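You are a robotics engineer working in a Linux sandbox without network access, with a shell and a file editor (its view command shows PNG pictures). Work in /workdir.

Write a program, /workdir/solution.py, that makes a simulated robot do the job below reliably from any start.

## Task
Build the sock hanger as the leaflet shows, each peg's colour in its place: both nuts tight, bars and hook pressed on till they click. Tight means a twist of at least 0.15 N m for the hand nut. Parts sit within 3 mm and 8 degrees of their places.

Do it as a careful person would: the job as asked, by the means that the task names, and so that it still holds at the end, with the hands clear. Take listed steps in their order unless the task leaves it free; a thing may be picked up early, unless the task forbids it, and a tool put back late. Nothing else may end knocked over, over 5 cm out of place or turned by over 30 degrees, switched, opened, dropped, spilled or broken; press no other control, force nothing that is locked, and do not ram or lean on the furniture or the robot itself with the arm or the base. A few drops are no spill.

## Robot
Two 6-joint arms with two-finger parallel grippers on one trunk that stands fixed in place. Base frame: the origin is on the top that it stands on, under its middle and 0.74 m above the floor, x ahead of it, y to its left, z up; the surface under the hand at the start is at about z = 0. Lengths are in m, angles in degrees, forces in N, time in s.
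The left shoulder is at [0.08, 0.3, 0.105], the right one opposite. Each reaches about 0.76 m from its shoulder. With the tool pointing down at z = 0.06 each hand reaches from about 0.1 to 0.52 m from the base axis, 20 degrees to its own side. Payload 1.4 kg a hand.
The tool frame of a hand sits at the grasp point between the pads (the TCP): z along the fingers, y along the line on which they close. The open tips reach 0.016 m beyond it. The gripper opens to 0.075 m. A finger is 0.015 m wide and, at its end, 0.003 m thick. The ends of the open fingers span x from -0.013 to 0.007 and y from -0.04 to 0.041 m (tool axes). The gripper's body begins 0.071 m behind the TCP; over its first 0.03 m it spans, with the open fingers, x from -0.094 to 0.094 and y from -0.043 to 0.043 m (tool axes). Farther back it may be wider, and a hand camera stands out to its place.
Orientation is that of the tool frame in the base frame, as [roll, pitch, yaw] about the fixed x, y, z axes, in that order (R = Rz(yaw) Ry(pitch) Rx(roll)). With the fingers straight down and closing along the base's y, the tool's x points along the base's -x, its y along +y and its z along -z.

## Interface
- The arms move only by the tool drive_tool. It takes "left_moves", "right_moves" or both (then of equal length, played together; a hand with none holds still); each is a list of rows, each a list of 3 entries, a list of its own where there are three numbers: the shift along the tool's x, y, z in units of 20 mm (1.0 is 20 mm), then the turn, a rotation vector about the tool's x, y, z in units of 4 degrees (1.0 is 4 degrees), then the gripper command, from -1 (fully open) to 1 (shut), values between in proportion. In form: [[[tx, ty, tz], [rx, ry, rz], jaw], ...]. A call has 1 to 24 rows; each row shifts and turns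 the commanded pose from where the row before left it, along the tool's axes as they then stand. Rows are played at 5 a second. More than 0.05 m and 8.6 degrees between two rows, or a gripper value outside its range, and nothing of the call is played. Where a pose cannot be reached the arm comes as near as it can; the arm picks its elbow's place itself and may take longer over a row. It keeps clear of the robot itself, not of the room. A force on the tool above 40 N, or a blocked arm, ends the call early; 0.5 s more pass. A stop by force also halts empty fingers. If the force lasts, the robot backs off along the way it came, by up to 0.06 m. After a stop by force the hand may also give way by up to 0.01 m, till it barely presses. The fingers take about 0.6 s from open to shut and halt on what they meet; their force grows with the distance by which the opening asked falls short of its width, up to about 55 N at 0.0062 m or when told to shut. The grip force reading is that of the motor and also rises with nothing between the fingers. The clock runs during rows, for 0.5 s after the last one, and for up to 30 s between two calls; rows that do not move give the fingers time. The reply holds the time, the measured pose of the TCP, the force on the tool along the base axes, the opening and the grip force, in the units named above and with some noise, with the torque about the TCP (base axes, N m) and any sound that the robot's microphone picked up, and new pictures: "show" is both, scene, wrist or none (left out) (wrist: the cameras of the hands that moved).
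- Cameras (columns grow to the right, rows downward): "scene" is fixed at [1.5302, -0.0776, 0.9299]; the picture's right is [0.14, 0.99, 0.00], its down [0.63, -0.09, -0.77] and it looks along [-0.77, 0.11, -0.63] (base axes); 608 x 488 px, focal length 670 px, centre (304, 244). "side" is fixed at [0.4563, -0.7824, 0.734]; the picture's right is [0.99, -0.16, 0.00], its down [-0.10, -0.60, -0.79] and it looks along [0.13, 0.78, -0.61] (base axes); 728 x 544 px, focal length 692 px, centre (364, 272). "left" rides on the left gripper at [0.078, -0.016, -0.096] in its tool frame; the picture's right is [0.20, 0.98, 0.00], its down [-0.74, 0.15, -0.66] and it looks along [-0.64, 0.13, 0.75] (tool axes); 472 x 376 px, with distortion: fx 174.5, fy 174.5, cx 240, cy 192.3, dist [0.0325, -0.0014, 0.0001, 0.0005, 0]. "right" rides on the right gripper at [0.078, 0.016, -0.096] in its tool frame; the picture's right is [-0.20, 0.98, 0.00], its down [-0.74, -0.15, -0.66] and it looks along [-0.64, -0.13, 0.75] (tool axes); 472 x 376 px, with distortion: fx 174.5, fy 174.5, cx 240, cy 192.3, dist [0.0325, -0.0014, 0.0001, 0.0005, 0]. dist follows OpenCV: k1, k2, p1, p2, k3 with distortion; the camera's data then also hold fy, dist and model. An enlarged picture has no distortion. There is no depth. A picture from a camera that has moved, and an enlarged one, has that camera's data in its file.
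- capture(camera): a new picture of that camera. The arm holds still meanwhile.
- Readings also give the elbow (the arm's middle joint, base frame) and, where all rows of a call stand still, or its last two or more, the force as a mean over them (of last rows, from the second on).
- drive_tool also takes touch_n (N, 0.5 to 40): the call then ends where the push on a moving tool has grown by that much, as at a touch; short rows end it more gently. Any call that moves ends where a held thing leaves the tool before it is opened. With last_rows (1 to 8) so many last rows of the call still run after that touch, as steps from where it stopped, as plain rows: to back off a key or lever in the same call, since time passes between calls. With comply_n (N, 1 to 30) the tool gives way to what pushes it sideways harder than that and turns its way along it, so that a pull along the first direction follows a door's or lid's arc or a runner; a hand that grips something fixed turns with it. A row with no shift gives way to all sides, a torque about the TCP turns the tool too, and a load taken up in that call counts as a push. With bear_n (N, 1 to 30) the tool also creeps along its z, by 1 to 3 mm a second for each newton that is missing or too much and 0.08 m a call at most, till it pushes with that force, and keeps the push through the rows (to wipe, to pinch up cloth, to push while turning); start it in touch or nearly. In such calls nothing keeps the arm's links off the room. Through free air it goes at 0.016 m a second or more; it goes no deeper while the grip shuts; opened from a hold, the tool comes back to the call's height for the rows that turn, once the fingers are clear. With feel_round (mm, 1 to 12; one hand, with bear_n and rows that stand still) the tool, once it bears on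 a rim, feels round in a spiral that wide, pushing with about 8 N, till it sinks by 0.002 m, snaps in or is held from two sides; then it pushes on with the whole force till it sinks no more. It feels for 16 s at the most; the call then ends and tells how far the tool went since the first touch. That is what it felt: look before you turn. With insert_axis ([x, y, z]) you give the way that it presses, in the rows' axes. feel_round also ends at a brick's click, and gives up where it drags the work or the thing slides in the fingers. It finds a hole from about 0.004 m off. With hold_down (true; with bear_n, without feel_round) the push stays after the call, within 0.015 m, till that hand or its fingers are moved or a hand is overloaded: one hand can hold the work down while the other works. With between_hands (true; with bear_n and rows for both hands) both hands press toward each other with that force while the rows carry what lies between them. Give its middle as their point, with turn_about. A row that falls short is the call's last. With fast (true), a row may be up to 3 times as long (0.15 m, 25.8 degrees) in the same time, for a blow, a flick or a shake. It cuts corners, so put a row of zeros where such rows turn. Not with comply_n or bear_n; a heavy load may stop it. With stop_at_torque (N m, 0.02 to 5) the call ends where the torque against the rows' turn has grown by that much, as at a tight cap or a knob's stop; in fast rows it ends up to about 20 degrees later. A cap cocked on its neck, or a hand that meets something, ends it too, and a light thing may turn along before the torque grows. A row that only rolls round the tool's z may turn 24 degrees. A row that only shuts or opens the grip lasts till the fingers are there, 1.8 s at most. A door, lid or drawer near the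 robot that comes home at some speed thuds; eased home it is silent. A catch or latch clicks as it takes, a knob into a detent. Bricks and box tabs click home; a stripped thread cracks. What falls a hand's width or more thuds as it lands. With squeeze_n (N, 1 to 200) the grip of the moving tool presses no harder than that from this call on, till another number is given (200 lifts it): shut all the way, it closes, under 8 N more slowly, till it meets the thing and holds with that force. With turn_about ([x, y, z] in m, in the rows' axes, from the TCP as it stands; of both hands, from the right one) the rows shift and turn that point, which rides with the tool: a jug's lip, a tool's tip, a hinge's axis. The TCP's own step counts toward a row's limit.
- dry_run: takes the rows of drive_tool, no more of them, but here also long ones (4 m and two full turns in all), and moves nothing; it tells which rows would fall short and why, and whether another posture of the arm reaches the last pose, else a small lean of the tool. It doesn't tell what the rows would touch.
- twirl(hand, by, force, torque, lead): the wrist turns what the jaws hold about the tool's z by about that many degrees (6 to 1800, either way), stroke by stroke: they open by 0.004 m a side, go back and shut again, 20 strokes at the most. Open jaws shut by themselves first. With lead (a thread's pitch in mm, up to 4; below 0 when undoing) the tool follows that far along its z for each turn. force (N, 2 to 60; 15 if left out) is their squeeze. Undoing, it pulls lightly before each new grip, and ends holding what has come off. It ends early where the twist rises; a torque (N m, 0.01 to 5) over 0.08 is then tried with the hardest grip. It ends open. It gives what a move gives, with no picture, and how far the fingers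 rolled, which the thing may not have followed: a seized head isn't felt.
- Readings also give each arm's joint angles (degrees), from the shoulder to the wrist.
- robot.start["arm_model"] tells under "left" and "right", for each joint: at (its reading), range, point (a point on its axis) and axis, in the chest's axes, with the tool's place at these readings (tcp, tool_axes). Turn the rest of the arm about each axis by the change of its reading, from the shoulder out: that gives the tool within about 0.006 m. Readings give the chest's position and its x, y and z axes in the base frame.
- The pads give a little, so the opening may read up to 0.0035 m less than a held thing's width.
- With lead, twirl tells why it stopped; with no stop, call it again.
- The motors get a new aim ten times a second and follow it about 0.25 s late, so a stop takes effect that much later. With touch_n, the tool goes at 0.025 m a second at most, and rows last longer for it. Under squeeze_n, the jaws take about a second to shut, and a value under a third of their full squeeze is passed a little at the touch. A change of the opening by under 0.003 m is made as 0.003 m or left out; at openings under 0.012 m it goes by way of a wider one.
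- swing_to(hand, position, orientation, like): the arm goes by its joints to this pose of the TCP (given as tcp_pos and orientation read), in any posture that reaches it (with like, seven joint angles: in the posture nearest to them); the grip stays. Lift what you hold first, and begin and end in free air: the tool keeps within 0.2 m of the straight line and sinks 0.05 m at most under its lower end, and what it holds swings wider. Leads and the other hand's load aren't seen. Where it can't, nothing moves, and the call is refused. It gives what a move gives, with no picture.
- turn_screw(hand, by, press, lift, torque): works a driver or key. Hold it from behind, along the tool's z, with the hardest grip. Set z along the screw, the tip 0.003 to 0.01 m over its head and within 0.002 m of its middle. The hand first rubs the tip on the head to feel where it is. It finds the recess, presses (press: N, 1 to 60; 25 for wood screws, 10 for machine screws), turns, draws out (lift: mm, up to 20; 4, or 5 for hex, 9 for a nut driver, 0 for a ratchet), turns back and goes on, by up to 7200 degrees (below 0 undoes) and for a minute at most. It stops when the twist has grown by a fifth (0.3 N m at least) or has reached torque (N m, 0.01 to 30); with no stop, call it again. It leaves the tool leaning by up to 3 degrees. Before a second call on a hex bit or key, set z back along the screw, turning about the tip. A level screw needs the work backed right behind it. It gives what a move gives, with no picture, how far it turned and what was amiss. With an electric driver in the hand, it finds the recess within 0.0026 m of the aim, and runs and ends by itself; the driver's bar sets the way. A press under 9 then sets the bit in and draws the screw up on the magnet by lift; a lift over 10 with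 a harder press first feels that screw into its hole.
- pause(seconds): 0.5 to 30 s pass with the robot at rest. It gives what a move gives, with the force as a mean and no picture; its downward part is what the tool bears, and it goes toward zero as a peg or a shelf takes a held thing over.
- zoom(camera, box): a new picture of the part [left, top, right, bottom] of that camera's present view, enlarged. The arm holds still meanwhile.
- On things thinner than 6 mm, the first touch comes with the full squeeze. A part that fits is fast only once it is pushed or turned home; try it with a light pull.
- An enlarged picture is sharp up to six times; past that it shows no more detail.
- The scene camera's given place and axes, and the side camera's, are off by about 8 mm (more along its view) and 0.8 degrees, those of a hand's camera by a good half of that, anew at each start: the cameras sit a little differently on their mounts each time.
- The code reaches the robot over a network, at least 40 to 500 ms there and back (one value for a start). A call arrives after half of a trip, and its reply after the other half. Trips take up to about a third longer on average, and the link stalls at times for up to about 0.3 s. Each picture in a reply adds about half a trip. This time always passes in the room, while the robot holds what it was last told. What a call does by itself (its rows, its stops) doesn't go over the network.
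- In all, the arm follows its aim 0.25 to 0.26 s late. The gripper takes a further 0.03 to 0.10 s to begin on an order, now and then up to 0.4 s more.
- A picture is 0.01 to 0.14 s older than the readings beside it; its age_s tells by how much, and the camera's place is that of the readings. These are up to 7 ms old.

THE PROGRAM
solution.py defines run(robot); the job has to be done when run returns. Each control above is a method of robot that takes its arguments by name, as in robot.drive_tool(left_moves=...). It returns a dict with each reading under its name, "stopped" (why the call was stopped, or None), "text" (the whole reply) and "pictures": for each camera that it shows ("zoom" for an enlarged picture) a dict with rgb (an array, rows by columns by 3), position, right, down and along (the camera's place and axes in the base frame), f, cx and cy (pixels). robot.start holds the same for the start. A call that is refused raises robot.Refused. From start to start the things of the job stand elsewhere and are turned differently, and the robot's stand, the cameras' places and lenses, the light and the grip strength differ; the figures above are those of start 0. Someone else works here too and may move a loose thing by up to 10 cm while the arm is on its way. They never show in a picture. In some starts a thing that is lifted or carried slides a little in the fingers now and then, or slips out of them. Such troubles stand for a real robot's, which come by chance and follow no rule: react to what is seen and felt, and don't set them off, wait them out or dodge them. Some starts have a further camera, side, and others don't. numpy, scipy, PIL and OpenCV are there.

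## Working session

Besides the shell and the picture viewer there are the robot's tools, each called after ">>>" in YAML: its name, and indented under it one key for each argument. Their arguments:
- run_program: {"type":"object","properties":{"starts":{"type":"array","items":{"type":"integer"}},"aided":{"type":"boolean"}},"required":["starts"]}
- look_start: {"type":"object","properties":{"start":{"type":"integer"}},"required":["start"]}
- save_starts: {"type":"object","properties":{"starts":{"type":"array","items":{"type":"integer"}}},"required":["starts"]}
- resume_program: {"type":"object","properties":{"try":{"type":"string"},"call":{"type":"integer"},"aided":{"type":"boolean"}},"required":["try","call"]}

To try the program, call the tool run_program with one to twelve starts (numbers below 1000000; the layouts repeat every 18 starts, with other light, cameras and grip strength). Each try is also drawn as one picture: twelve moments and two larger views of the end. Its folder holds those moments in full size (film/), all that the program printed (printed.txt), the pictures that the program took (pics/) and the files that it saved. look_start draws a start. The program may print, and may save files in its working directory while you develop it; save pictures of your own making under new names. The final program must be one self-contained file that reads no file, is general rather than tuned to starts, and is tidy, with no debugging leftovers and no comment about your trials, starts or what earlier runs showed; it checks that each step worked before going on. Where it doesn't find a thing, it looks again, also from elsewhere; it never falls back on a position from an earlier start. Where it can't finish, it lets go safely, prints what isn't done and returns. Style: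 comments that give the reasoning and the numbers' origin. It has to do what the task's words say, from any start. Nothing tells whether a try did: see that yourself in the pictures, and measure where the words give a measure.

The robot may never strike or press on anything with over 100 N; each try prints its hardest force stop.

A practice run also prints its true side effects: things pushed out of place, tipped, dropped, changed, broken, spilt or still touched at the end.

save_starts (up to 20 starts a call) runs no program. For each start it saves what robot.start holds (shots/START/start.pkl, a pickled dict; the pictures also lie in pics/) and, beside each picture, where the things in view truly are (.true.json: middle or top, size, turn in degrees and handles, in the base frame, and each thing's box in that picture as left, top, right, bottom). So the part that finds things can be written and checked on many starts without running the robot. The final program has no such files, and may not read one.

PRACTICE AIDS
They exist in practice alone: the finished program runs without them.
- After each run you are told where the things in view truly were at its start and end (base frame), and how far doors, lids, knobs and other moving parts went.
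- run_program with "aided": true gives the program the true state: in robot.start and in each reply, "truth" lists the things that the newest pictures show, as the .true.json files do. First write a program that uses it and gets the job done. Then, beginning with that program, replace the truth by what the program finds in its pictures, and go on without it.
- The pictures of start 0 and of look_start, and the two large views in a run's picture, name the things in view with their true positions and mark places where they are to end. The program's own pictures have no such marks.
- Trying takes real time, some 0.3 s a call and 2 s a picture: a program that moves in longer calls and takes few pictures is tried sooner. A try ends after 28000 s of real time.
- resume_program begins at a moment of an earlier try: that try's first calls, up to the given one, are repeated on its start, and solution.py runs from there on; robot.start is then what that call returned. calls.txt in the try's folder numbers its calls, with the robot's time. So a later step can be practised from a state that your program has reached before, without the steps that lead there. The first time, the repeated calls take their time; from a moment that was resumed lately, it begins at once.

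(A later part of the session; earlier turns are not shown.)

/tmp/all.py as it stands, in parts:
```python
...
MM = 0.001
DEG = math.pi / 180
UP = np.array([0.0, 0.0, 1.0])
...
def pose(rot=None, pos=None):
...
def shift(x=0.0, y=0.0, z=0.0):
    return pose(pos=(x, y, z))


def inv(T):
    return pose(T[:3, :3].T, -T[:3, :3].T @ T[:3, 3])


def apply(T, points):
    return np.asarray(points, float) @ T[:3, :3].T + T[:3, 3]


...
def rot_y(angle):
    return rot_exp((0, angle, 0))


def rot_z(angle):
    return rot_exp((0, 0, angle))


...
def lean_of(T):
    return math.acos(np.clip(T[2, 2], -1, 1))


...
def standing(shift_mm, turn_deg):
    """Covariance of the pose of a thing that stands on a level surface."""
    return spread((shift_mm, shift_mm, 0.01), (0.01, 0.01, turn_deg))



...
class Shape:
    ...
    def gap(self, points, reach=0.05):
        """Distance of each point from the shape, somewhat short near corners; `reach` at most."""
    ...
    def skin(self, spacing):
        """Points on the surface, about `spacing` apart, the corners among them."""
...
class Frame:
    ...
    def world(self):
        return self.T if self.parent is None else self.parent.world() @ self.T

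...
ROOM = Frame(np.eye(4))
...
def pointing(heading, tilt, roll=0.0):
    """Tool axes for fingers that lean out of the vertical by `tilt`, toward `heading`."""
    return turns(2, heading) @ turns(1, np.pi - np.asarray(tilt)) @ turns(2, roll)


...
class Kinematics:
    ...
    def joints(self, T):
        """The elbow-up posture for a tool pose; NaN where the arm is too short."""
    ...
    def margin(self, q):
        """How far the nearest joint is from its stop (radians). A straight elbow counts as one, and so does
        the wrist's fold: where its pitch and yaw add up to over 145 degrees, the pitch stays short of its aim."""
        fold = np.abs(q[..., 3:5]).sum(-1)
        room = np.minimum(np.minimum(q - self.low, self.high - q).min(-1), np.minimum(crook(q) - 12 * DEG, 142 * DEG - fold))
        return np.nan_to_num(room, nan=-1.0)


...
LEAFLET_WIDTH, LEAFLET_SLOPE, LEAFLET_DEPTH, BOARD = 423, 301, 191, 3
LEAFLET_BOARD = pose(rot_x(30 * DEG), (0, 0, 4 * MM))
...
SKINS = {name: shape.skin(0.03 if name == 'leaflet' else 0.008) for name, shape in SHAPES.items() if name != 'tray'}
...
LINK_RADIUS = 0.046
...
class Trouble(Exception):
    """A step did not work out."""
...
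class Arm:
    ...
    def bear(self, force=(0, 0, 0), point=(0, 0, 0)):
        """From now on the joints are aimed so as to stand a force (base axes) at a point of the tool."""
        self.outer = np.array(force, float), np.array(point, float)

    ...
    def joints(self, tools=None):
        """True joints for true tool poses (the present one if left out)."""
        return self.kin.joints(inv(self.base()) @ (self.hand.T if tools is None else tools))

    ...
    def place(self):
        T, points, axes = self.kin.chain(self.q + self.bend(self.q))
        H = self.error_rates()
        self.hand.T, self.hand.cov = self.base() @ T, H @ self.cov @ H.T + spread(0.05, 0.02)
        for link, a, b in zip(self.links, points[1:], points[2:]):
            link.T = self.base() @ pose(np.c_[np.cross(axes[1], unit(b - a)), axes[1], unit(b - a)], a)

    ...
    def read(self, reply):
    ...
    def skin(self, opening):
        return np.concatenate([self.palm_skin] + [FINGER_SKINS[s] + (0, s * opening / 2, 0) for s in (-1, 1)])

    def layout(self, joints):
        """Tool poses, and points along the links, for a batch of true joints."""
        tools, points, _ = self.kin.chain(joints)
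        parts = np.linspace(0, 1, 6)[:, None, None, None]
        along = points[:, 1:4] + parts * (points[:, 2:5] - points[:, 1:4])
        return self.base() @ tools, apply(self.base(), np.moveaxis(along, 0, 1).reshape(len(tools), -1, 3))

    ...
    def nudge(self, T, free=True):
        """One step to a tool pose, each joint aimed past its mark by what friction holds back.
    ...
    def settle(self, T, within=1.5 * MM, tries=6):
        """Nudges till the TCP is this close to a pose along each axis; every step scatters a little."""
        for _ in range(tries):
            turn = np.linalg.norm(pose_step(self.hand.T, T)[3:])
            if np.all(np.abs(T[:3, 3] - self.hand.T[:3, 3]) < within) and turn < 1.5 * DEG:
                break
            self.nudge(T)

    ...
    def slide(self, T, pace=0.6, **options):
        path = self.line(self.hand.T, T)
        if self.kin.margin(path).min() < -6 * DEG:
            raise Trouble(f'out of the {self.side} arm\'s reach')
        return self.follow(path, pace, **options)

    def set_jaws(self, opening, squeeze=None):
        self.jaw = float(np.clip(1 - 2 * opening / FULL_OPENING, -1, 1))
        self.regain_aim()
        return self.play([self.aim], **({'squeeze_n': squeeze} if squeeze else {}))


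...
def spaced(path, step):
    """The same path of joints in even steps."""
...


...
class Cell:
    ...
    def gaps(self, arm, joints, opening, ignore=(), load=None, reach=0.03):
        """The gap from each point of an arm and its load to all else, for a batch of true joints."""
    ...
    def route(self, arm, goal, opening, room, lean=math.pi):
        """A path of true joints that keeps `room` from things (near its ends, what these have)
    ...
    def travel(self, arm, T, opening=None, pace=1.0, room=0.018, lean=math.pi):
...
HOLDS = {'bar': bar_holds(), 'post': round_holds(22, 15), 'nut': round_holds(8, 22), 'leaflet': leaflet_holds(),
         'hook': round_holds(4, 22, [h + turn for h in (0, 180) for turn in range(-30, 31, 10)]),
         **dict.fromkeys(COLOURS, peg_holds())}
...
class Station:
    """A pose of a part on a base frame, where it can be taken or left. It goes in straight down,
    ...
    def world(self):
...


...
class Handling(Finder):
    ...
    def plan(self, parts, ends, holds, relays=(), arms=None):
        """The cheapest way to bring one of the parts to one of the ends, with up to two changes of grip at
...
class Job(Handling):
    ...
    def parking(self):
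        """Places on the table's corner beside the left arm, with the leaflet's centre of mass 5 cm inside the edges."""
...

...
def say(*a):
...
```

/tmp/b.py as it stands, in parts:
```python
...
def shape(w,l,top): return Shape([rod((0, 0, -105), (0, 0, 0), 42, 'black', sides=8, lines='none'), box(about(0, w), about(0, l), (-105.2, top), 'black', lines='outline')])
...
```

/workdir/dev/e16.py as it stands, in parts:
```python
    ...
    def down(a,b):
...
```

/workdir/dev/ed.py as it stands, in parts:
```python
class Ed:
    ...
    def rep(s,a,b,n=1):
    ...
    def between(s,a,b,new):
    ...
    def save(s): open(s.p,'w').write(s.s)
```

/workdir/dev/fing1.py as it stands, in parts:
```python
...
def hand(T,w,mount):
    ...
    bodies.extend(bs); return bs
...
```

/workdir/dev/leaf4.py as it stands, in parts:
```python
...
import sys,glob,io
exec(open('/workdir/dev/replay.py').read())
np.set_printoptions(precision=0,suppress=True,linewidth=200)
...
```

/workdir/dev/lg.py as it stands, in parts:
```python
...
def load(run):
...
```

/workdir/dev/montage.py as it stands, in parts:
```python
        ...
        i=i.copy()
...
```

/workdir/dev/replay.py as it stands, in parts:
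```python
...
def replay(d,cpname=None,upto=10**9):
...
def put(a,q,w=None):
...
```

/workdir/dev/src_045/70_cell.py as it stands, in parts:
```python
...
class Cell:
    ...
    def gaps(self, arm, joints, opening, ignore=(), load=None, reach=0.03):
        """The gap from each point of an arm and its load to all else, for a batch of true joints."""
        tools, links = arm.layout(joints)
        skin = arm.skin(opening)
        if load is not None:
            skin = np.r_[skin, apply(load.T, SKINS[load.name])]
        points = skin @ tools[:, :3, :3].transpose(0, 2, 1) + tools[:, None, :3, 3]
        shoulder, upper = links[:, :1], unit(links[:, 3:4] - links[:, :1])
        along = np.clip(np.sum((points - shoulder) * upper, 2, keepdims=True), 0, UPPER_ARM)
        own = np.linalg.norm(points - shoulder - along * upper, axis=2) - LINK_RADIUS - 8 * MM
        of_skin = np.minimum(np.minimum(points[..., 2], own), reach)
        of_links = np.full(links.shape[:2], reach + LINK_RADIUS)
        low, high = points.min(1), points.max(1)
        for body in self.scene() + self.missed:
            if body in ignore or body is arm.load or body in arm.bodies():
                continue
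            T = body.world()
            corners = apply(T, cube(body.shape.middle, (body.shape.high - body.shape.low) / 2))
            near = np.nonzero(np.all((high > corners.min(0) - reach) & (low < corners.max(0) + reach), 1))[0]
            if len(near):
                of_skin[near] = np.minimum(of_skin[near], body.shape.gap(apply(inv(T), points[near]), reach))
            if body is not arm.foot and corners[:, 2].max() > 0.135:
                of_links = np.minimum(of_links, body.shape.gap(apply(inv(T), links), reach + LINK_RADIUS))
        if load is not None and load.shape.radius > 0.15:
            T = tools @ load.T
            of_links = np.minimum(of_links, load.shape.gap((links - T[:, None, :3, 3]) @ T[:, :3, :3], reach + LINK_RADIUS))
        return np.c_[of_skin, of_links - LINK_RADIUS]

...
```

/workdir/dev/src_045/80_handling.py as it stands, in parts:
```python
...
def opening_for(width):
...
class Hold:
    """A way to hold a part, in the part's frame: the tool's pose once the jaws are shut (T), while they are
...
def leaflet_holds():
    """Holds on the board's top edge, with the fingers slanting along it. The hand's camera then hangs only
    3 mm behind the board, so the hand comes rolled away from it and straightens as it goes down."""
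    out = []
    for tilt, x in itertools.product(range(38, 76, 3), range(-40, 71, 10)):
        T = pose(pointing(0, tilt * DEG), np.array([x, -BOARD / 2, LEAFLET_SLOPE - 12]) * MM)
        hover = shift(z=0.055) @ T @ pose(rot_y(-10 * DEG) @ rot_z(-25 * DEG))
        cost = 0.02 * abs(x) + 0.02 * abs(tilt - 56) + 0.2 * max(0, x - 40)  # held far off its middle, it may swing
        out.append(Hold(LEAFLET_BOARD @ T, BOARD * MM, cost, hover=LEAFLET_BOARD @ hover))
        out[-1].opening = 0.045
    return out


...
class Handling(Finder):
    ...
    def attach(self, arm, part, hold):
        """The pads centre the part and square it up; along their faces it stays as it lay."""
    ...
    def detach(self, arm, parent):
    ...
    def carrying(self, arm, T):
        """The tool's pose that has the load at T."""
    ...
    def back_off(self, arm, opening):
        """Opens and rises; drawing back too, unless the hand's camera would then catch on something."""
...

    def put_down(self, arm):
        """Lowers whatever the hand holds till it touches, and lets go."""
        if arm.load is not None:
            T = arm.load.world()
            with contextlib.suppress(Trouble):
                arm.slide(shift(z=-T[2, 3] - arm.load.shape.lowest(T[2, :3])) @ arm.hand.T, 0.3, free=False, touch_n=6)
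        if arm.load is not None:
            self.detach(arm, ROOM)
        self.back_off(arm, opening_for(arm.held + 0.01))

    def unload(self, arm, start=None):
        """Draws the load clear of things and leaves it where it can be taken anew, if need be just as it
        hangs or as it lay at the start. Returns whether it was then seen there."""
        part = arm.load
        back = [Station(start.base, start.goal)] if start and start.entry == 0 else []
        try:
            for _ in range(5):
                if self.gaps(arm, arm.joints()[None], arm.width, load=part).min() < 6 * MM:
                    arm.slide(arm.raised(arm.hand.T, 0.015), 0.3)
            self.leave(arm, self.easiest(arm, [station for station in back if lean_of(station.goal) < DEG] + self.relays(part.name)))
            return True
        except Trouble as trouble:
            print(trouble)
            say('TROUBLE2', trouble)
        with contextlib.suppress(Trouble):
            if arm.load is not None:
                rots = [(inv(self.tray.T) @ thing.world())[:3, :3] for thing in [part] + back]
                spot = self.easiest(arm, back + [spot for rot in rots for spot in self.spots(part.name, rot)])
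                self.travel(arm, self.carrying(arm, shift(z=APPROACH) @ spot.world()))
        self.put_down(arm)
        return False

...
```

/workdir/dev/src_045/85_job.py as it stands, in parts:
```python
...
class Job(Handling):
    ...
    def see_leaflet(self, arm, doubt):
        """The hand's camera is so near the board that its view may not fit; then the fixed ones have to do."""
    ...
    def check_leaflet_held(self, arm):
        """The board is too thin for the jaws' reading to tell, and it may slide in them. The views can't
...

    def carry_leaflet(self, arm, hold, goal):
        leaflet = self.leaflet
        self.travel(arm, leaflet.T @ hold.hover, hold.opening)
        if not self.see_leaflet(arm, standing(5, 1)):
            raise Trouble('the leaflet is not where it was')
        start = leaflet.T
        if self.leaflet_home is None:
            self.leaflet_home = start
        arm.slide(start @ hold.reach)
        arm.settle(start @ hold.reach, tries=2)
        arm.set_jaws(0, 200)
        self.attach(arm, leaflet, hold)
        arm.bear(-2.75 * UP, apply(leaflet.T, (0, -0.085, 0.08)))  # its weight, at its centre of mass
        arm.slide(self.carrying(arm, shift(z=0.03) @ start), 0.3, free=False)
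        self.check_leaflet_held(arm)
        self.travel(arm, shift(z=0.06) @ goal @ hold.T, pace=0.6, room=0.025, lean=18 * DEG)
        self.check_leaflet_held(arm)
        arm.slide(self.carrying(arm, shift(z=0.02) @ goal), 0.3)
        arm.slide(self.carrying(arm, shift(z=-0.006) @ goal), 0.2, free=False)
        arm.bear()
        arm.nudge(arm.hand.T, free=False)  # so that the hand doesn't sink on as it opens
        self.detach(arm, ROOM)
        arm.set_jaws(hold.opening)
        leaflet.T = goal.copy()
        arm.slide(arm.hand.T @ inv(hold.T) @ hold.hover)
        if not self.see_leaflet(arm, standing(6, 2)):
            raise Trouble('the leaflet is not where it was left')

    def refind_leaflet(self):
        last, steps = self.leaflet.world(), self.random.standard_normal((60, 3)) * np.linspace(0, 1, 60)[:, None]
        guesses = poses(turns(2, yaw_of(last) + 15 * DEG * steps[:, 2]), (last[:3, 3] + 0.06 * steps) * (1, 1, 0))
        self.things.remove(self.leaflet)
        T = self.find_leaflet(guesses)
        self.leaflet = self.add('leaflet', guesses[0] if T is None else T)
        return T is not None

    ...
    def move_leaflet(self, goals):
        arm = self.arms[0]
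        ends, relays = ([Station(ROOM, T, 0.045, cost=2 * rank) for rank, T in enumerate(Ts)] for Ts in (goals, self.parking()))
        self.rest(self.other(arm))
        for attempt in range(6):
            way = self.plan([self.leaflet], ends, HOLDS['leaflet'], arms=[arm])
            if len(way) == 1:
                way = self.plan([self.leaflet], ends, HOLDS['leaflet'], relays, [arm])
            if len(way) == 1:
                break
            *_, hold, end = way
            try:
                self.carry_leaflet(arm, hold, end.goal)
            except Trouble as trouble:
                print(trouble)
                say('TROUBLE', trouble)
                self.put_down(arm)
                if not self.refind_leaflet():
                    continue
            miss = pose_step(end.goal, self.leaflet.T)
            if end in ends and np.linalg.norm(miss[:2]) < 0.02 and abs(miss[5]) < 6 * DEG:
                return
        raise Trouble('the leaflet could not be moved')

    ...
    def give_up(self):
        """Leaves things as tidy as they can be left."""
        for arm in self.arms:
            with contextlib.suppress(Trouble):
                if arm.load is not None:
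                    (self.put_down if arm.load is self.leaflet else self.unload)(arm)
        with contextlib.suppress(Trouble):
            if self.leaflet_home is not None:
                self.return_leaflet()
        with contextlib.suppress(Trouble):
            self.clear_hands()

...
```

```bash
cd /workdir; cat > /tmp/ed1.py <<'EOF'
import sys
sys.path.insert(0,'/workdir/dev'); from ed import Ed
e=Ed('src/80_handling.py')
e.rep('''    3 mm behind the board, so the hand comes rolled away from it and straightens as it goes down."""
    out = []
    for tilt, x in itertools.product(range(38, 76, 3), range(-40, 71, 10)):
        T = pose(pointing(0, tilt * DEG), np.array([x, -BOARD / 2, LEAFLET_SLOPE - 12]) * MM)
        hover = shift(z=0.055) @ T @ pose(rot_y(-10 * DEG) @ rot_z(-25 * DEG))
        cost = 0.02 * abs(x) + 0.02 * abs(tilt - 56) + 0.2 * max(0, x - 40)  # held far off its middle, it may swing
        out.append(Hold(LEAFLET_BOARD @ T, BOARD * MM, cost, hover=LEAFLET_BOARD @ hover))
''','''    3 mm behind the board, so the hand comes rolled away from it and straightens as it goes down.
    Where the arm is too short for a wide approach, a narrower one will do."""
    out = []
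    for tilt, x, (roll, height) in itertools.product(range(38, 76, 3), range(-40, 71, 10), ((25, 55), (15, 40))):
        T = pose(pointing(0, tilt * DEG), np.array([x, -BOARD / 2, LEAFLET_SLOPE - 12]) * MM)
        hover = shift(z=height * MM) @ T @ pose(rot_y(-10 * DEG) @ rot_z(-roll * DEG))
        cost = 0.02 * abs(x) + 0.02 * abs(tilt - 56) + 0.2 * max(0, x - 40)  # held far off its middle, it may swing
        out.append(Hold(LEAFLET_BOARD @ T, BOARD * MM, cost + 2 * (roll < 25), hover=LEAFLET_BOARD @ hover))
''')
e.rep('''    def put_down(self, arm):
        """Lowers whatever the hand holds till it touches, and lets go."""
        if arm.load is not None:''','''    def lower(self, arm):
        """Lowers whatever the hand still holds till it touches, so that it can be let go."""
        if arm.load is not None:''')
e.rep('''            self.detach(arm, ROOM)
        self.back_off(arm, opening_for(arm.held + 0.01))

    def unload''','''            self.detach(arm, ROOM)

    def unload''')
e.rep('''        self.put_down(arm)
        return False''','''        self.lower(arm)
        self.back_off(arm, opening_for(arm.held + 0.01))
        return False''')
e.save()
e=Ed('src/85_job.py')
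e.between('''    def carry_leaflet(self, arm, hold, goal):''','''    def refind_leaflet(self):''','''    def carry_leaflet(self, arm, hold, goal):
        leaflet, start = self.leaflet, self.leaflet.T
        arm.slide(start @ hold.reach)
        arm.settle(start @ hold.reach, tries=2)
        arm.set_jaws(0, 200)
        self.attach(arm, leaflet, hold)
        arm.bear(-2.75 * UP, apply(leaflet.T, (0, -0.085, 0.08)))  # its weight, at its centre of mass
        arm.slide(self.carrying(arm, shift(z=0.03) @ start), 0.3, free=False)
        self.check_leaflet_held(arm)
        self.travel(arm, shift(z=0.06) @ goal @ hold.T, pace=0.6, room=0.025, lean=18 * DEG)
        self.check_leaflet_held(arm)
        arm.slide(self.carrying(arm, shift(z=0.02) @ goal), 0.3)
        arm.slide(self.carrying(arm, shift(z=-0.006) @ goal), 0.2, free=False)
        arm.bear()
        arm.nudge(arm.hand.T, free=False)  # so that the hand doesn't sink on as it opens
        self.detach(arm, ROOM)
        leaflet.T = goal.copy()

    def shift_leaflet(self, arm, hold, goal):
        """Whatever happens, the hand leaves along the board, as any other way would push it off its place."""
        self.travel(arm, self.leaflet.T @ hold.hover, hold.opening)
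        if not self.see_leaflet(arm, standing(5, 1)):
            raise Trouble('the leaflet is not where it was')
        if self.leaflet_home is None:
            self.leaflet_home = self.leaflet.T
        try:
            self.carry_leaflet(arm, hold, goal)
        finally:
            self.lower(arm)
            arm.set_jaws(hold.opening)
            arm.slide(arm.hand.T @ inv(hold.T) @ hold.hover)
        if not self.see_leaflet(arm, standing(6, 2)):
            raise Trouble('the leaflet is not where it was left')

''')
e.rep('''                self.carry_leaflet(arm, hold, end.goal)
            except Trouble as trouble:
                print(trouble)
                say('TROUBLE', trouble)
                self.put_down(arm)
''','''                self.shift_leaflet(arm, hold, end.goal)
            except Trouble as trouble:
                print(trouble)
                say('TROUBLE', trouble)
                hold.cost += 2
''')
e.rep('''                    (self.put_down if arm.load is self.leaflet else self.unload)(arm)''','''                    self.unload(arm)''')
e.save()
EOF
python3 /tmp/ed1.py; grep -n "put_down" src/* dev/*.py | head; grep -n "def between" -A8 dev/ed.py; export OMP_NUM_THREADS=1 OPENBLAS_NUM_THREADS=1; time timeout 560 python3 dev/leaf4.py r 2>&1 | tail -20
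```

```text
5:    def between(s,a,b,new):
6-        assert s.s.count(a)==1,(a,s.s.count(a)); i=s.s.index(a); j=s.s.index(b,i+1) if b else len(s.s); s.s=s.s[:i]+new+s.s[j:]; return s
7-    def save(s): open(s.p,'w').write(s.s)
start0   c1.9 e0 t71 x30 fold [ 40.  53. 110. 132.] crook [ 62.  60. 112. 103.] 11 4s || c2.6 e0 t71 x30 fold [130. 109.  54.  41.] crook [103. 112.  58.  61.] 11 5s
start1   c8.2 e0 t68 x20 fold [ 81. 100. 112. 138.] crook [ 47.  39. 111. 100.] 11 4s || c18.2 e1 t68 x20 fold [142. 116.  86.  66.] crook [102. 109.  49.  58.] 11 6s
start3   c1.5 e0 t65 x20 fold [ 50.  62. 106. 131.] crook [ 63.  60. 110. 100.] 11 2s || c1.8 e0 t71 x30 fold [123. 105.  47.  35.] crook [105. 113.  68.  69.] 11 15s
start4   c1.7 e0 t68 x30 fold [ 51.  64. 106. 128.] crook [ 64.  62. 111. 102.] 11 3s || c1.9 e0 t71 x30 fold [132. 110.  57.  44.] crook [103. 112.  66.  68.] 10 28s
start7   c1.7 e0 t68 x30 fold [ 48.  61. 106. 129.] crook [ 65.  63. 111. 102.] 11 4s || c2.1 e0 t71 x30 fold [136. 113.  55.  43.] crook [101. 110.  67.  69.] 10 28s
start8   c1.8 e0 t71 x30 fold [ 46.  59. 107. 126.] crook [ 66.  64. 113. 105.] 11 4s || c2.4 e0 t71 x30 fold [133. 111.  63.  49.] crook [102. 111.  60.  63.] 10 32s
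start11  c1.2 e0 t59 x10 fold [ 60.  70. 102. 129.] crook [ 62.  60. 106.  96.] 11 2s || c1.4 e0 t68 x20 fold [130. 107.  47.  36.] crook [102. 111.  74.  76.] 11 2s
start12  c2.1 e0 t71 x30 fold [ 44.  57. 112. 135.] crook [ 59.  57. 112. 103.] 10 21s || c3.3 e0 t71 x30 fold [135. 112.  58.  45.] crook [102. 111.  55.  58.] 10 29s
start15  c1.7 e0 t68 x30 fold [ 54.  68. 104. 124.] crook [ 63.  60. 112. 103.] 11 3s || c2.0 e0 t71 x30 fold [125. 106.  60.  47.] crook [104. 112.  65.  67.] 11 22s
start16  c2.6 e0 t71 x30 fold [ 60.  77. 108. 128.] crook [ 53.  48. 113. 105.] 11 15s || c7.5 e1 t71 x30 fold [133. 111.  70.  55.] crook [102. 111.  52.  55.] 10 32s
start17  c1.6 e0 t62 x20 fold [ 59.  71. 104. 130.] crook [ 59.  56. 108.  98.] 11 2s || c2.0 e0 t71 x30 fold [135. 112.  49.  37.] crook [102. 111.  69.  71.] 11 14s
start2   c2.3 e0 t71 x30 fold [ 57.  73. 112. 135.] crook [ 57.  53. 112. 102.] 11 15s || c4.2 e0 t71 x30 fold [135. 112.  74.  58.] crook [102. 112.  53.  57.] 10 32s
start5   c1.8 e0 t71 x30 fold [ 46.  60. 109. 129.] crook [ 67.  65. 113. 104.] 11 5s || c2.7 e0 t71 x40 fold [124. 106.  63.  49.] crook [104. 112.  59.  61.] 11 8s
start9   c1.2 e0 t59 x10 fold [ 62.  72. 103. 130.] crook [ 63.  60. 106.  95.] 11 3s || c1.5 e0 t65 x20 fold [129. 105.  57.  47.] crook [100. 110.  69.  71.] 11 2s
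start10  c1.5 e0 t62 x20 fold [ 61.  72. 104. 131.] crook [ 63.  61. 108.  97.] 11 2s || c1.9 e0 t68 x30 fold [131. 108.  59.  47.] crook [100. 110.  67.  69.] 11 7s
start13  c1.5 e0 t62 x20 fold [ 62.  73. 104. 130.] crook [ 61.  58. 108.  98.] 11 2s || c1.8 e0 t71 x30 fold [127. 108.  50.  38.] crook [104. 113.  72.  74.] 11 14s
start14  c2.0 e0 t71 x30 fold [ 60.  76. 104. 122.] crook [ 59.  55. 113. 106.] 11 5s || c4.4 e0 t71 x30 fold [126. 107.  78.  62.] crook [103. 112.  53.  57.] 10 34s
real	6m56.027s
user	6m45.688s
sys	0m10.208s
```

```bash
cd /workdir; export OMP_NUM_THREADS=1 OPENBLAS_NUM_THREADS=1; cat > dev/leaf5.py <<'EOF'
"""Why a leaflet route fails."""
import sys,glob,io
exec(open('/workdir/dev/replay.py').read())
np.set_printoptions(precision=0,suppress=True,linewidth=200)
RUN=sys.argv[1]
c=replay(RUN,'over'); c.leaflet.T=c.parking()[0]; arm=c.arms[0]
with contextlib.redirect_stdout(io.StringIO()): cost,_,start,hold,end=c.plan([c.leaflet],[Station(ROOM,c.leaflet_home,0.045)],HOLDS['leaflet'],arms=[arm])
L=c.leaflet.world(); put(c.arms[1],c.HOME['right'])
put(arm,shift(z=.03)@L@hold.T,0.003); c.leaflet.T,c.leaflet.parent,arm.load=inv(hold.T),arm.hand,c.leaflet
a,b=arm.joints(),arm.joints(shift(z=.06)@end.goal@hold.T)
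print(a/DEG,b/DEG)
ns=len(arm.skin(0.003)); nl=len(SKINS['leaflet'])
def show(path):
    for q in path[::max(1,len(path)//14)]:
        g=c.gaps(arm,q[None],0.003,load=c.leaflet,reach=0.05)[0]*1e3
        T=arm.layout(q[None])[0][0]; Lw=T@c.leaflet.T
        i=np.argmin(g[ns:ns+nl]); p=apply(Lw,SKINS['leaflet'][i])
        print(q/DEG,'hand %.0f leaf %.0f'%(g[:ns].min(),g[ns:ns+nl].min()),p*1e3,'links',g[ns+nl:].reshape(3,6).min(1),'lean %.0f'%(lean_of(Lw)/DEG),'margin %.0f'%(arm.kin.margin(q)/DEG), 'at',Lw[:3,3]*1e3)
show(spaced(np.array([a,b]),1.5*DEG))
import builtins
old=relaxed
def relaxed(p,f):
    r=old(p,f); r2=spaced(r,1.5*DEG); F=f(r2); k=np.unravel_index(F.argmax(),F.shape); print('relaxed',F.max()*1e3,k,F.shape,ns,nl); 
    if not hasattr(c,'shown'): show(r2); c.shown=1
    return r
print(c.route(arm,b,0.003,0.025,18*DEG) is not None)
EOF
python3 dev/leaf5.py runs/045_start4
```

```text
[ 87. -39. 119.  49.  61.  66.] [-82.  23.  62.  29. -43.  14.]
[ 87. -39. 119.  49.  61.  66.] hand 50 leaf 30 [388. 507.  30.] links [50. 50. 38.] lean 0 margin 27 at [145. 655.  30.]
[ 76. -35. 115.  48.  54.  63.] hand 50 leaf 21 [386. 646.  21.] links [50. 50. 38.] lean 3 margin 34 at [175. 652.  32.]
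[ 65. -31. 111.  46.  47.  59.] hand 50 leaf 15 [418. 625.  15.] links [50. 50. 38.] lean 6 margin 41 at [209. 648.  37.]
[ 53. -26. 107.  45.  40.  56.] hand 50 leaf 12 [453. 601.  12.] links [50. 50. 38.] lean 9 margin 43 at [247. 639.  43.]
[ 42. -22. 103.  43.  34.  52.] hand 50 leaf 11 [491. 572.  11.] links [50. 50. 38.] lean 11 margin 45 at [289. 624.  50.]
[ 31. -18. 100.  42.  27.  49.] hand 50 leaf 13 [530. 535.  13.] links [50. 50. 38.] lean 12 margin 46 at [333. 600.  57.]
[ 20. -14.  96.  41.  20.  45.] hand 50 leaf 16 [569. 490.  16.] links [50. 50. 38.] lean 13 margin 47 at [377. 566.  64.]
[  8. -10.  92.  39.  13.  42.] hand 50 leaf 19 [559. 280.  19.] links [50. 42. 38.] lean 14 margin 49 at [419. 522.  70.]
[-3. -6. 88. 38.  6. 38.] hand 50 leaf 7 [402. 282.  68.] links [45. 31. 38.] lean 14 margin 50 at [456. 466.  76.]
[-14.  -2.  85.  37.  -1.  35.] hand 50 leaf -1 [418. 220.  69.] links [50. 21. 38.] lean 13 margin 51 at [483. 400.  79.]
[-26.   2.  81.  35.  -8.  31.] hand 50 leaf 1 [521. 101.  47.] links [50. 11. 34.] lean 12 margin 53 at [499. 326.  81.]
[-37.   7.  77.  34. -15.  28.] hand 50 leaf -2 [439.  60.  64.] links [49. 12. 28.] lean 10 margin 51 at [501. 245.  81.]
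[-48.  11.  73.  33. -22.  24.] hand 50 leaf -3 [390. 111.  81.] links [47. 10. 23.] lean 8 margin 47 at [488. 162.  79.]
[-59.  15.  69.  31. -29.  21.] hand 50 leaf -3 [587. -94.  52.] links [45.  5. 19.] lean 6 margin 44 at [457.  79.  74.]
[-71.  19.  66.  30. -36.  17.] hand 50 leaf -6 [ 508. -126.  111.] links [43. 14. 17.] lean 3 margin 40 at [409.   0.  68.]
[-82.  23.  62.  29. -43.  14.] hand 50 leaf 32 [ 62. -54.  60.] links [43. 35. 18.] lean 0 margin 36 at [345. -70.  60.]
relaxed 11.68645563748729 (np.int64(135), np.int64(1119)) (165, 1129) 679 430
[ 87. -39. 119.  49.  61.  66.] hand 50 leaf 30 [388. 507.  30.] links [50. 50. 38.] lean 0 margin 27 at [145. 655.  30.]
[ 79. -52. 116.  49.  56.  63.] hand 50 leaf 38 [-15. 440.  66.] links [50. 50. 38.] lean 13 margin 32 at [165. 653. 118.]
[ 65. -53. 112.  47.  48.  59.] hand 50 leaf 46 [  7. 448.  94.] links [50. 50. 38.] lean 17 margin 35 at [204. 641. 162.]
[ 51. -48. 107.  45.  39.  55.] hand 50 leaf 50 [ 38. 456. 114.] links [50. 50. 38.] lean 16 margin 40 at [250. 633. 180.]
[ 38. -43. 102.  43.  31.  51.] hand 50 leaf 50 [ 74. 452. 129.] links [50. 50. 38.] lean 15 margin 45 at [300. 612. 192.]
[ 24. -38.  97.  41.  22.  47.] hand 50 leaf 50 [112. 433. 140.] links [50. 50. 38.] lean 13 margin 47 at [350. 577. 198.]
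[ 10. -33.  93.  40.  14.  43.] hand 50 leaf 50 [149. 401. 151.] links [50. 43. 38.] lean 12 margin 48 at [398. 527. 205.]
[ -4. -28.  88.  37.   6.  39.] hand 50 leaf 50 [192. 356. 161.] links [48. 33. 38.] lean 12 margin 51 at [450. 459. 220.]
[-18. -22.  84.  31.  -0.  35.] hand 50 leaf 50 [240. 289. 168.] links [50. 29. 38.] lean 15 margin 57 at [505. 363. 237.]
[-31. -15.  81.  25.  -6.  31.] hand 50 leaf 50 [269. 204. 165.] links [50. 29. 38.] lean 16 margin 55 at [541. 244. 234.]
[-45.  -8.  79.  20.  -9.  28.] hand 50 leaf 50 [260. 115. 153.] links [50. 30. 38.] lean 16 margin 53 at [537. 108. 214.]
[-60.  -4.  80.  16. -15.  26.] hand 50 leaf 33 [346. 108. 137.] links [50. 30. 38.] lean 16 margin 54 at [484. -11. 186.]
[-70.   0.  80.  10. -26.  31.] hand 50 leaf 26 [360.  74. 143.] links [42. 20. 30.] lean 16 margin 55 at [471. -31. 187.]
[-70.   2.  74.  18. -43.  21.] hand 50 leaf 31 [340.  50. 149.] links [38. 34. 17.] lean 16 margin 45 at [434.  15. 173.]
[-78.   9.  64.  27. -44.  15.] hand 50 leaf 34 [358. -36. 149.] links [42. 36. 19.] lean 13 margin 38 at [369. -46. 147.]
relaxed 12.252806691137229 (np.int64(123), np.int64(1119)) (159, 1129) 679 430
relaxed 12.104035728671656 (np.int64(126), np.int64(1119)) (163, 1129) 679 430
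relaxed 31.05144817988282 (np.int64(127), np.int64(1081)) (215, 1129) 679 430
False
```

```bash
cd /workdir; cat src/50_things.py; cat src/10_math.py | head -60
```

```text
# ---------------------------------------------------------------- the things and the hand

# All sizes are in mm, measured on enlarged pictures. In the frames of the tray (the mat with
# its wooden holders) and of the spine, x runs along the spine, from the racks to the rails.
SPINE_TOP, MAT_TOP, RACK_TOP, RAIL_TOP = 88, 8, 76, 20
TENONS, STUD, SPINE_EYE, BAR_EYE, BEAM = (80, 135), 38, 170.1, 81.8, 14
TENON_HEIGHT, STUD_HEIGHT, PLATE, COLUMN_TOP, POST_TOP = 10, 24, 7, 46, 59
PEG_LENGTH, PEG_HEAD, NUT_HEIGHT = 58, 15, 22
RACK_ROWS, RACK_PITCH = (-228, -272), 46
COLOURS = ('blue', 'yellow', 'red')  # the pegs go by these names


def eye(x, y, z, wall, paint):
    return [box(x, (y[0], y[0] + wall), z, paint, 0.7), box(x, (y[1] - wall, y[1]), z, paint, 0.7),
            box((x[0], x[0] + wall), y, z, paint, 0.7), box((x[1] - wall, x[1]), y, z, paint, 0.7)]


def hole(x, z, radius):
    return rod((x, 0, z - 0.1), (x, 0, z + 0.02), radius, 'hole', lines='outline')


def tray_shape():
    solids = [box(about(0, 740), about(0, 255), (-3, MAT_TOP), 'mat', 3.5),
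              box((-600, 470), (-450, 190), (-5, 0), 'table', lines='none')]
    for side in (-1, 1):
        block = about(side * 107.5, 16.2)
        solids += [box(block, about(0, 40.2), (MAT_TOP, SPINE_TOP - BEAM), 'wood', 0.5),
                   box(block, (10.35, 20.1), (71, 84), 'wood', 0.5), box(block, (-20.1, -10.35), (71, 84), 'wood', 0.5),
                   box((211.7, 358), about(side * 45, 10.6), (MAT_TOP, RAIL_TOP), 'wood', 0.5)]
        solids += [box(about(x, 20), (side * 118, side * 109.8), (MAT_TOP, 74), 'wood', 0.5) for x in RACK_ROWS]
    return Shape(solids + [box(about(x, 20.2), about(0, 236), (68, RACK_TOP), 'wood', 0.5) for x in RACK_ROWS])


def spine_shape():
    solids = [box(about(0, 323), about(0, 20.6), (-BEAM, 0), 'white', 1.9)]
    for side in (-1, 1):
        solids += eye(about(side * SPINE_EYE, 19.4), about(0, 25.4), (-BEAM, 0), 3.7, 'white')
        x = side * STUD
        solids += [rod((x, 0, 0), (x, 0, 22.2), 2.9, 'brass'), rod((x, 0, 22.2), (x, 0, STUD_HEIGHT), 2.9, 'brass', 2)]
        for x in side * np.array(TENONS):
            solids += [box(about(x, 8), about(0, 8), (-1, 8), 'white', lines='outline'),
                       taper(about(x, 8), about(0, 8), 8, about(x, 6.3), about(0, 6.3), TENON_HEIGHT, 'white')]
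    return Shape(solids)


def bar_shape():
    solids = [box(about(0, 12.9), about(0, 140), (0, BEAM), 'teal', 1.6),
              box(about(0, 17), about(0, 16.3), (0, BEAM), 'teal', 0.7)]
    for side in (-1, 1):
        solids += eye(about(0, 19.7), about(side * BAR_EYE, 25.7), (0, BEAM), 4, 'teal')
    return Shape(solids)


def peg_shape(paint):
    widths = [(17.3, 0), (17.3, 16.7), (11.4, 34.8), (13.15, 42.2), (7.65, PEG_LENGTH)]
    return Shape([box(about(0, 13.7), about(0, 23.6), (0, PEG_HEAD), paint, 1.8)] +
                 [taper(about(0, 10.3), about(0, w0), -z0, about(0, 10.3), about(0, w1), -z1, paint)
                  for (w0, z0), (w1, z1) in zip(widths, widths[1:])])


def nut_shape():
    return Shape([rod((0, 0, 0), (0, 0, 7), 7.1, 'steel'), rod((0, 0, 7), (0, 0, 21), 11, 'orange', sides=24),
                  rod((0, 0, 21), (0, 0, NUT_HEIGHT), 11, 'orange', 10.2, sides=24), hole(0, NUT_HEIGHT, 3)])


def post_shape():
    return Shape([box(about(0, 100), about(0, 22.2), (0, PLATE), 'grey', 0.5),
                  rod((0, 0, PLATE), (0, 0, COLUMN_TOP), 7.5, 'grey'), rod((0, 0, COLUMN_TOP), (0, 0, 57.5), 5, 'grey'),
                  rod((0, 0, 57.5), (0, 0, POST_TOP), 5, 'grey', 4.1), hole(-STUD, PLATE, 3.4), hole(STUD, PLATE, 3.4)])


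def hook_shape():
    bend = [(19.2 * math.cos(a), 0, 58.4 + 19.2 * math.sin(a)) for a in np.linspace(239.5, -21, 11) * DEG]
    wire = [(0, 0, 20.5), (0, 0, 33.2)] + bend
    return Shape([rod((0, 0, 0), (0, 0, 20.5), 11, 'white')] +
                 [rod(a, b, 4, 'white', sides=12, lines='outline') for a, b in zip(wire, wire[1:])])


# The leaflet's frame lies under the middle of its front edge, with y to the reader.
LEAFLET_WIDTH, LEAFLET_SLOPE, LEAFLET_DEPTH, BOARD = 423, 301, 191, 3
LEAFLET_BOARD = pose(rot_x(30 * DEG), (0, 0, 4 * MM))


def leaflet_shape():
    board = box(about(0, LEAFLET_WIDTH), (-BOARD, 0), (0, LEAFLET_SLOPE), 'paper')
    return Shape([Solid(*np.split(apply(LEAFLET_BOARD, board.corners), 2), 'paper', lines='outline'),
                  box(about(0, 420), (-LEAFLET_DEPTH, -3), (0, 4), 'paper', lines='outline'),
                  *(taper(about(x, 3), (-182, -4), 4, about(x, 3), about(-117, 3), 196, 'paper', 'none') for x in (-130, 130))])


SHAPES = {'tray': tray_shape(), 'spine': spine_shape(), 'bar': bar_shape(), 'nut': nut_shape(),
          'post': post_shape(), 'hook': hook_shape(), 'leaflet': leaflet_shape(),
          **{paint: peg_shape(paint) for paint in COLOURS}}
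SKINS = {name: shape.skin(0.03 if name == 'leaflet' else 0.008) for name, shape in SHAPES.items() if name != 'tray'}

# Sections of a finger along the tool's z: z, both ends in x, inner and outer face from the pad.
FINGER = [(13, -5.2, 6, 0.1, 2.1), (11, -7.3, 6.4, 0.2, 2.4), (-3, -19.8, 6.4, 0.4, 4.6),
          (-17, -32.5, 6.6, 1.2, 7.7), (-31, -44.5, 6.5, 2, 13.9), (-45, -61.6, 7, 3.3, 19.6),
          (-58, -95, 5, 4, 28), (-69, -95, 5, 4, 28)]
TIP, FULL_OPENING = 16, 75 * MM  # the tips touch things a little beyond where they are seen to end


def finger_shape(side):
    rings = [np.array(oblong((x0, x1), (side * y0, side * y1), z)) * MM for z, x0, x1, y0, y1 in FINGER]
    return Shape([Solid(a, b, 'black', lines='outline' if b[0, 2] > -50 * MM else 'none')
                  for a, b in zip(rings, rings[1:])])


def palm_shape(mount):
    """The gripper's body, and the camera on its stalk: a 20 mm cube just behind the lens."""
    cube = box(about(0, 21), about(0, 21), about(-15.5, 21), 'black').corners
    return Shape([box((-95, 7), about(0, 90), (-88, -67), 'black', lines='none'),
                  rod((-44, 0, -88), (-44, 0, -195), 28.2, 'black', lines='outline'),
                  rod((-20, 0, -116), apply(mount, cube.mean(0)) / MM, 6, 'clear', sides=4, lines='none'),
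                  Solid(*np.split(apply(mount, cube), 2), 'clear', lines='none')])


FINGER_SHAPES = {side: finger_shape(side) for side in (-1, 1)}
FINGER_SKINS = {side: np.r_[FINGER_SHAPES[side].skin(11 * MM),
                            np.array([(x, side * y, TIP) for x in (-5, 6) for y in (0, 3)]) * MM] for side in (-1, 1)}

# The arm's three links and its foot as round bars, and the post between the arms.
LINK_RADIUS = 0.046
LINK_SHAPES = [Shape([rod((0, 0, -30), (0, 0, length / MM + 30), LINK_RADIUS / MM, 'white', sides=8, lines='none')])
               for length in (UPPER_ARM, FOREARM, WRIST)]
FOOT_SHAPE = Shape([rod((0, 0, -105), (0, 0, 0), 42, 'black', sides=8, lines='none'),
                    box(about(0, 69.4), about(0, 199), (-105.2, -104.5), 'black', lines='outline'),
                    box(about(0, 76), about(0, 204), (-105, -35), 'clear', lines='none')])
TRUNK_SHAPE = Shape([rod((0, 0, z0), (0, 0, z1), r0, 'black', r1, sides=12, lines='none')
                     for z0, z1, r0, r1 in ((0, 50, 51, 51), (50, 115, 46, 27), (115, 900, 22, 22))])
import contextlib
import itertools
import math

import cv2
import numpy as np
from scipy.linalg import block_diag
from scipy.spatial.transform import Rotation

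MM = 0.001
DEG = math.pi / 180
UP = np.array([0.0, 0.0, 1.0])


# ---------------------------------------------------------------- poses

def pose(rot=None, pos=None):
    out = np.eye(4)
    if rot is not None:
        out[:3, :3] = rot
    if pos is not None:
        out[:3, 3] = pos
    return out


def shift(x=0.0, y=0.0, z=0.0):
    return pose(pos=(x, y, z))


def inv(T):
    return pose(T[:3, :3].T, -T[:3, :3].T @ T[:3, 3])


def apply(T, points):
    return np.asarray(points, float) @ T[:3, :3].T + T[:3, 3]


def rot_exp(vector):
    return cv2.Rodrigues(np.asarray(vector, float))[0]


def rot_log(rot):
    return Rotation.from_matrix(rot).as_rotvec()


def rot_x(angle):
    return rot_exp((angle, 0, 0))


def rot_y(angle):
    return rot_exp((0, angle, 0))


def rot_z(angle):
    return rot_exp((0, 0, angle))


def step_pose(T, step):
    """T shifted by step[:3] and turned by step[3:], both along its own axes."""
    return T @ pose(rot_exp(step[3:]), step[:3])
```

```bash
cd /workdir; cat > /tmp/ed1.py <<'EOF'
import sys
sys.path.insert(0,'/workdir/dev'); from ed import Ed
e=Ed('src/70_cell.py')
e.rep('''        if load is not None and load.shape.radius > 0.15:
            T = tools @ load.T
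            of_links = np.minimum(of_links, load.shape.gap((links - T[:, None, :3, 3]) @ T[:, :3, :3], reach + LINK_RADIUS))
''','''        if load is not None and load.shape.radius > 0.15:  # it moves with the arm, so it may come 1 cm nearer to it
            T = tools @ load.T
            of_links = np.minimum(of_links, load.shape.gap((links - T[:, None, :3, 3]) @ T[:, :3, :3], reach + LINK_RADIUS) + 0.01)
''')
e.save()
EOF
python3 /tmp/ed1.py; export OMP_NUM_THREADS=1 OPENBLAS_NUM_THREADS=1; time timeout 570 python3 dev/leaf4.py r 2>&1 | cut -c1-200 | sed 's/fold.*crook[^]]*\]\(.*||\)/\1/; s/fold.*crook[^]]*\]//' | tail -20
```

```text
start0   c1.9 e0 t71 x30  11 4s || c2.6 e0 t71 x30  11 11s
start1   c8.2 e0 t68 x20  11 5s || c18.2 e1 t68 x20  11 6s
start3   c1.5 e0 t65 x20  11 2s || c1.8 e0 t71 x30  11 5s
start4   c1.7 e0 t68 x30  11 2s || c1.9 e0 t71 x30  11 13s
start7   c1.7 e0 t68 x30  11 2s || c2.1 e0 t71 x30  11 12s
start8   c1.8 e0 t71 x30  11 4s || c2.4 e0 t71 x30  11 6s
start11  c1.2 e0 t59 x10  11 3s || c1.4 e0 t68 x20  11 2s
start12  c2.1 e0 t71 x30  11 4s || c3.3 e0 t71 x30  11 12s
start15  c1.7 e0 t68 x30  11 4s || c2.0 e0 t71 x30  11 6s
start16  c2.6 e0 t71 x30  11 5s || c7.5 e1 t71 x30  11 14s
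start17  c1.6 e0 t62 x20  11 2s || c2.0 e0 t71 x30  11 12s
start2   c2.3 e0 t71 x30  11 4s || c4.2 e0 t71 x30  11 13s
start5   c1.8 e0 t71 x30  11 9s || c2.7 e0 t71 x40  11 15s
start9   c1.2 e0 t59 x10  11 3s || c1.5 e0 t65 x20  11 3s
start10  c1.5 e0 t62 x20  11 2s || c1.9 e0 t68 x30  11 6s
start13  c1.5 e0 t62 x20  11 2s || c1.8 e0 t71 x30  11 13s
start14  c2.0 e0 t71 x30  11 5s || c4.4 e0 t71 x30  11 14s
real	3m56.011s
user	3m48.727s
sys	0m6.397s
```

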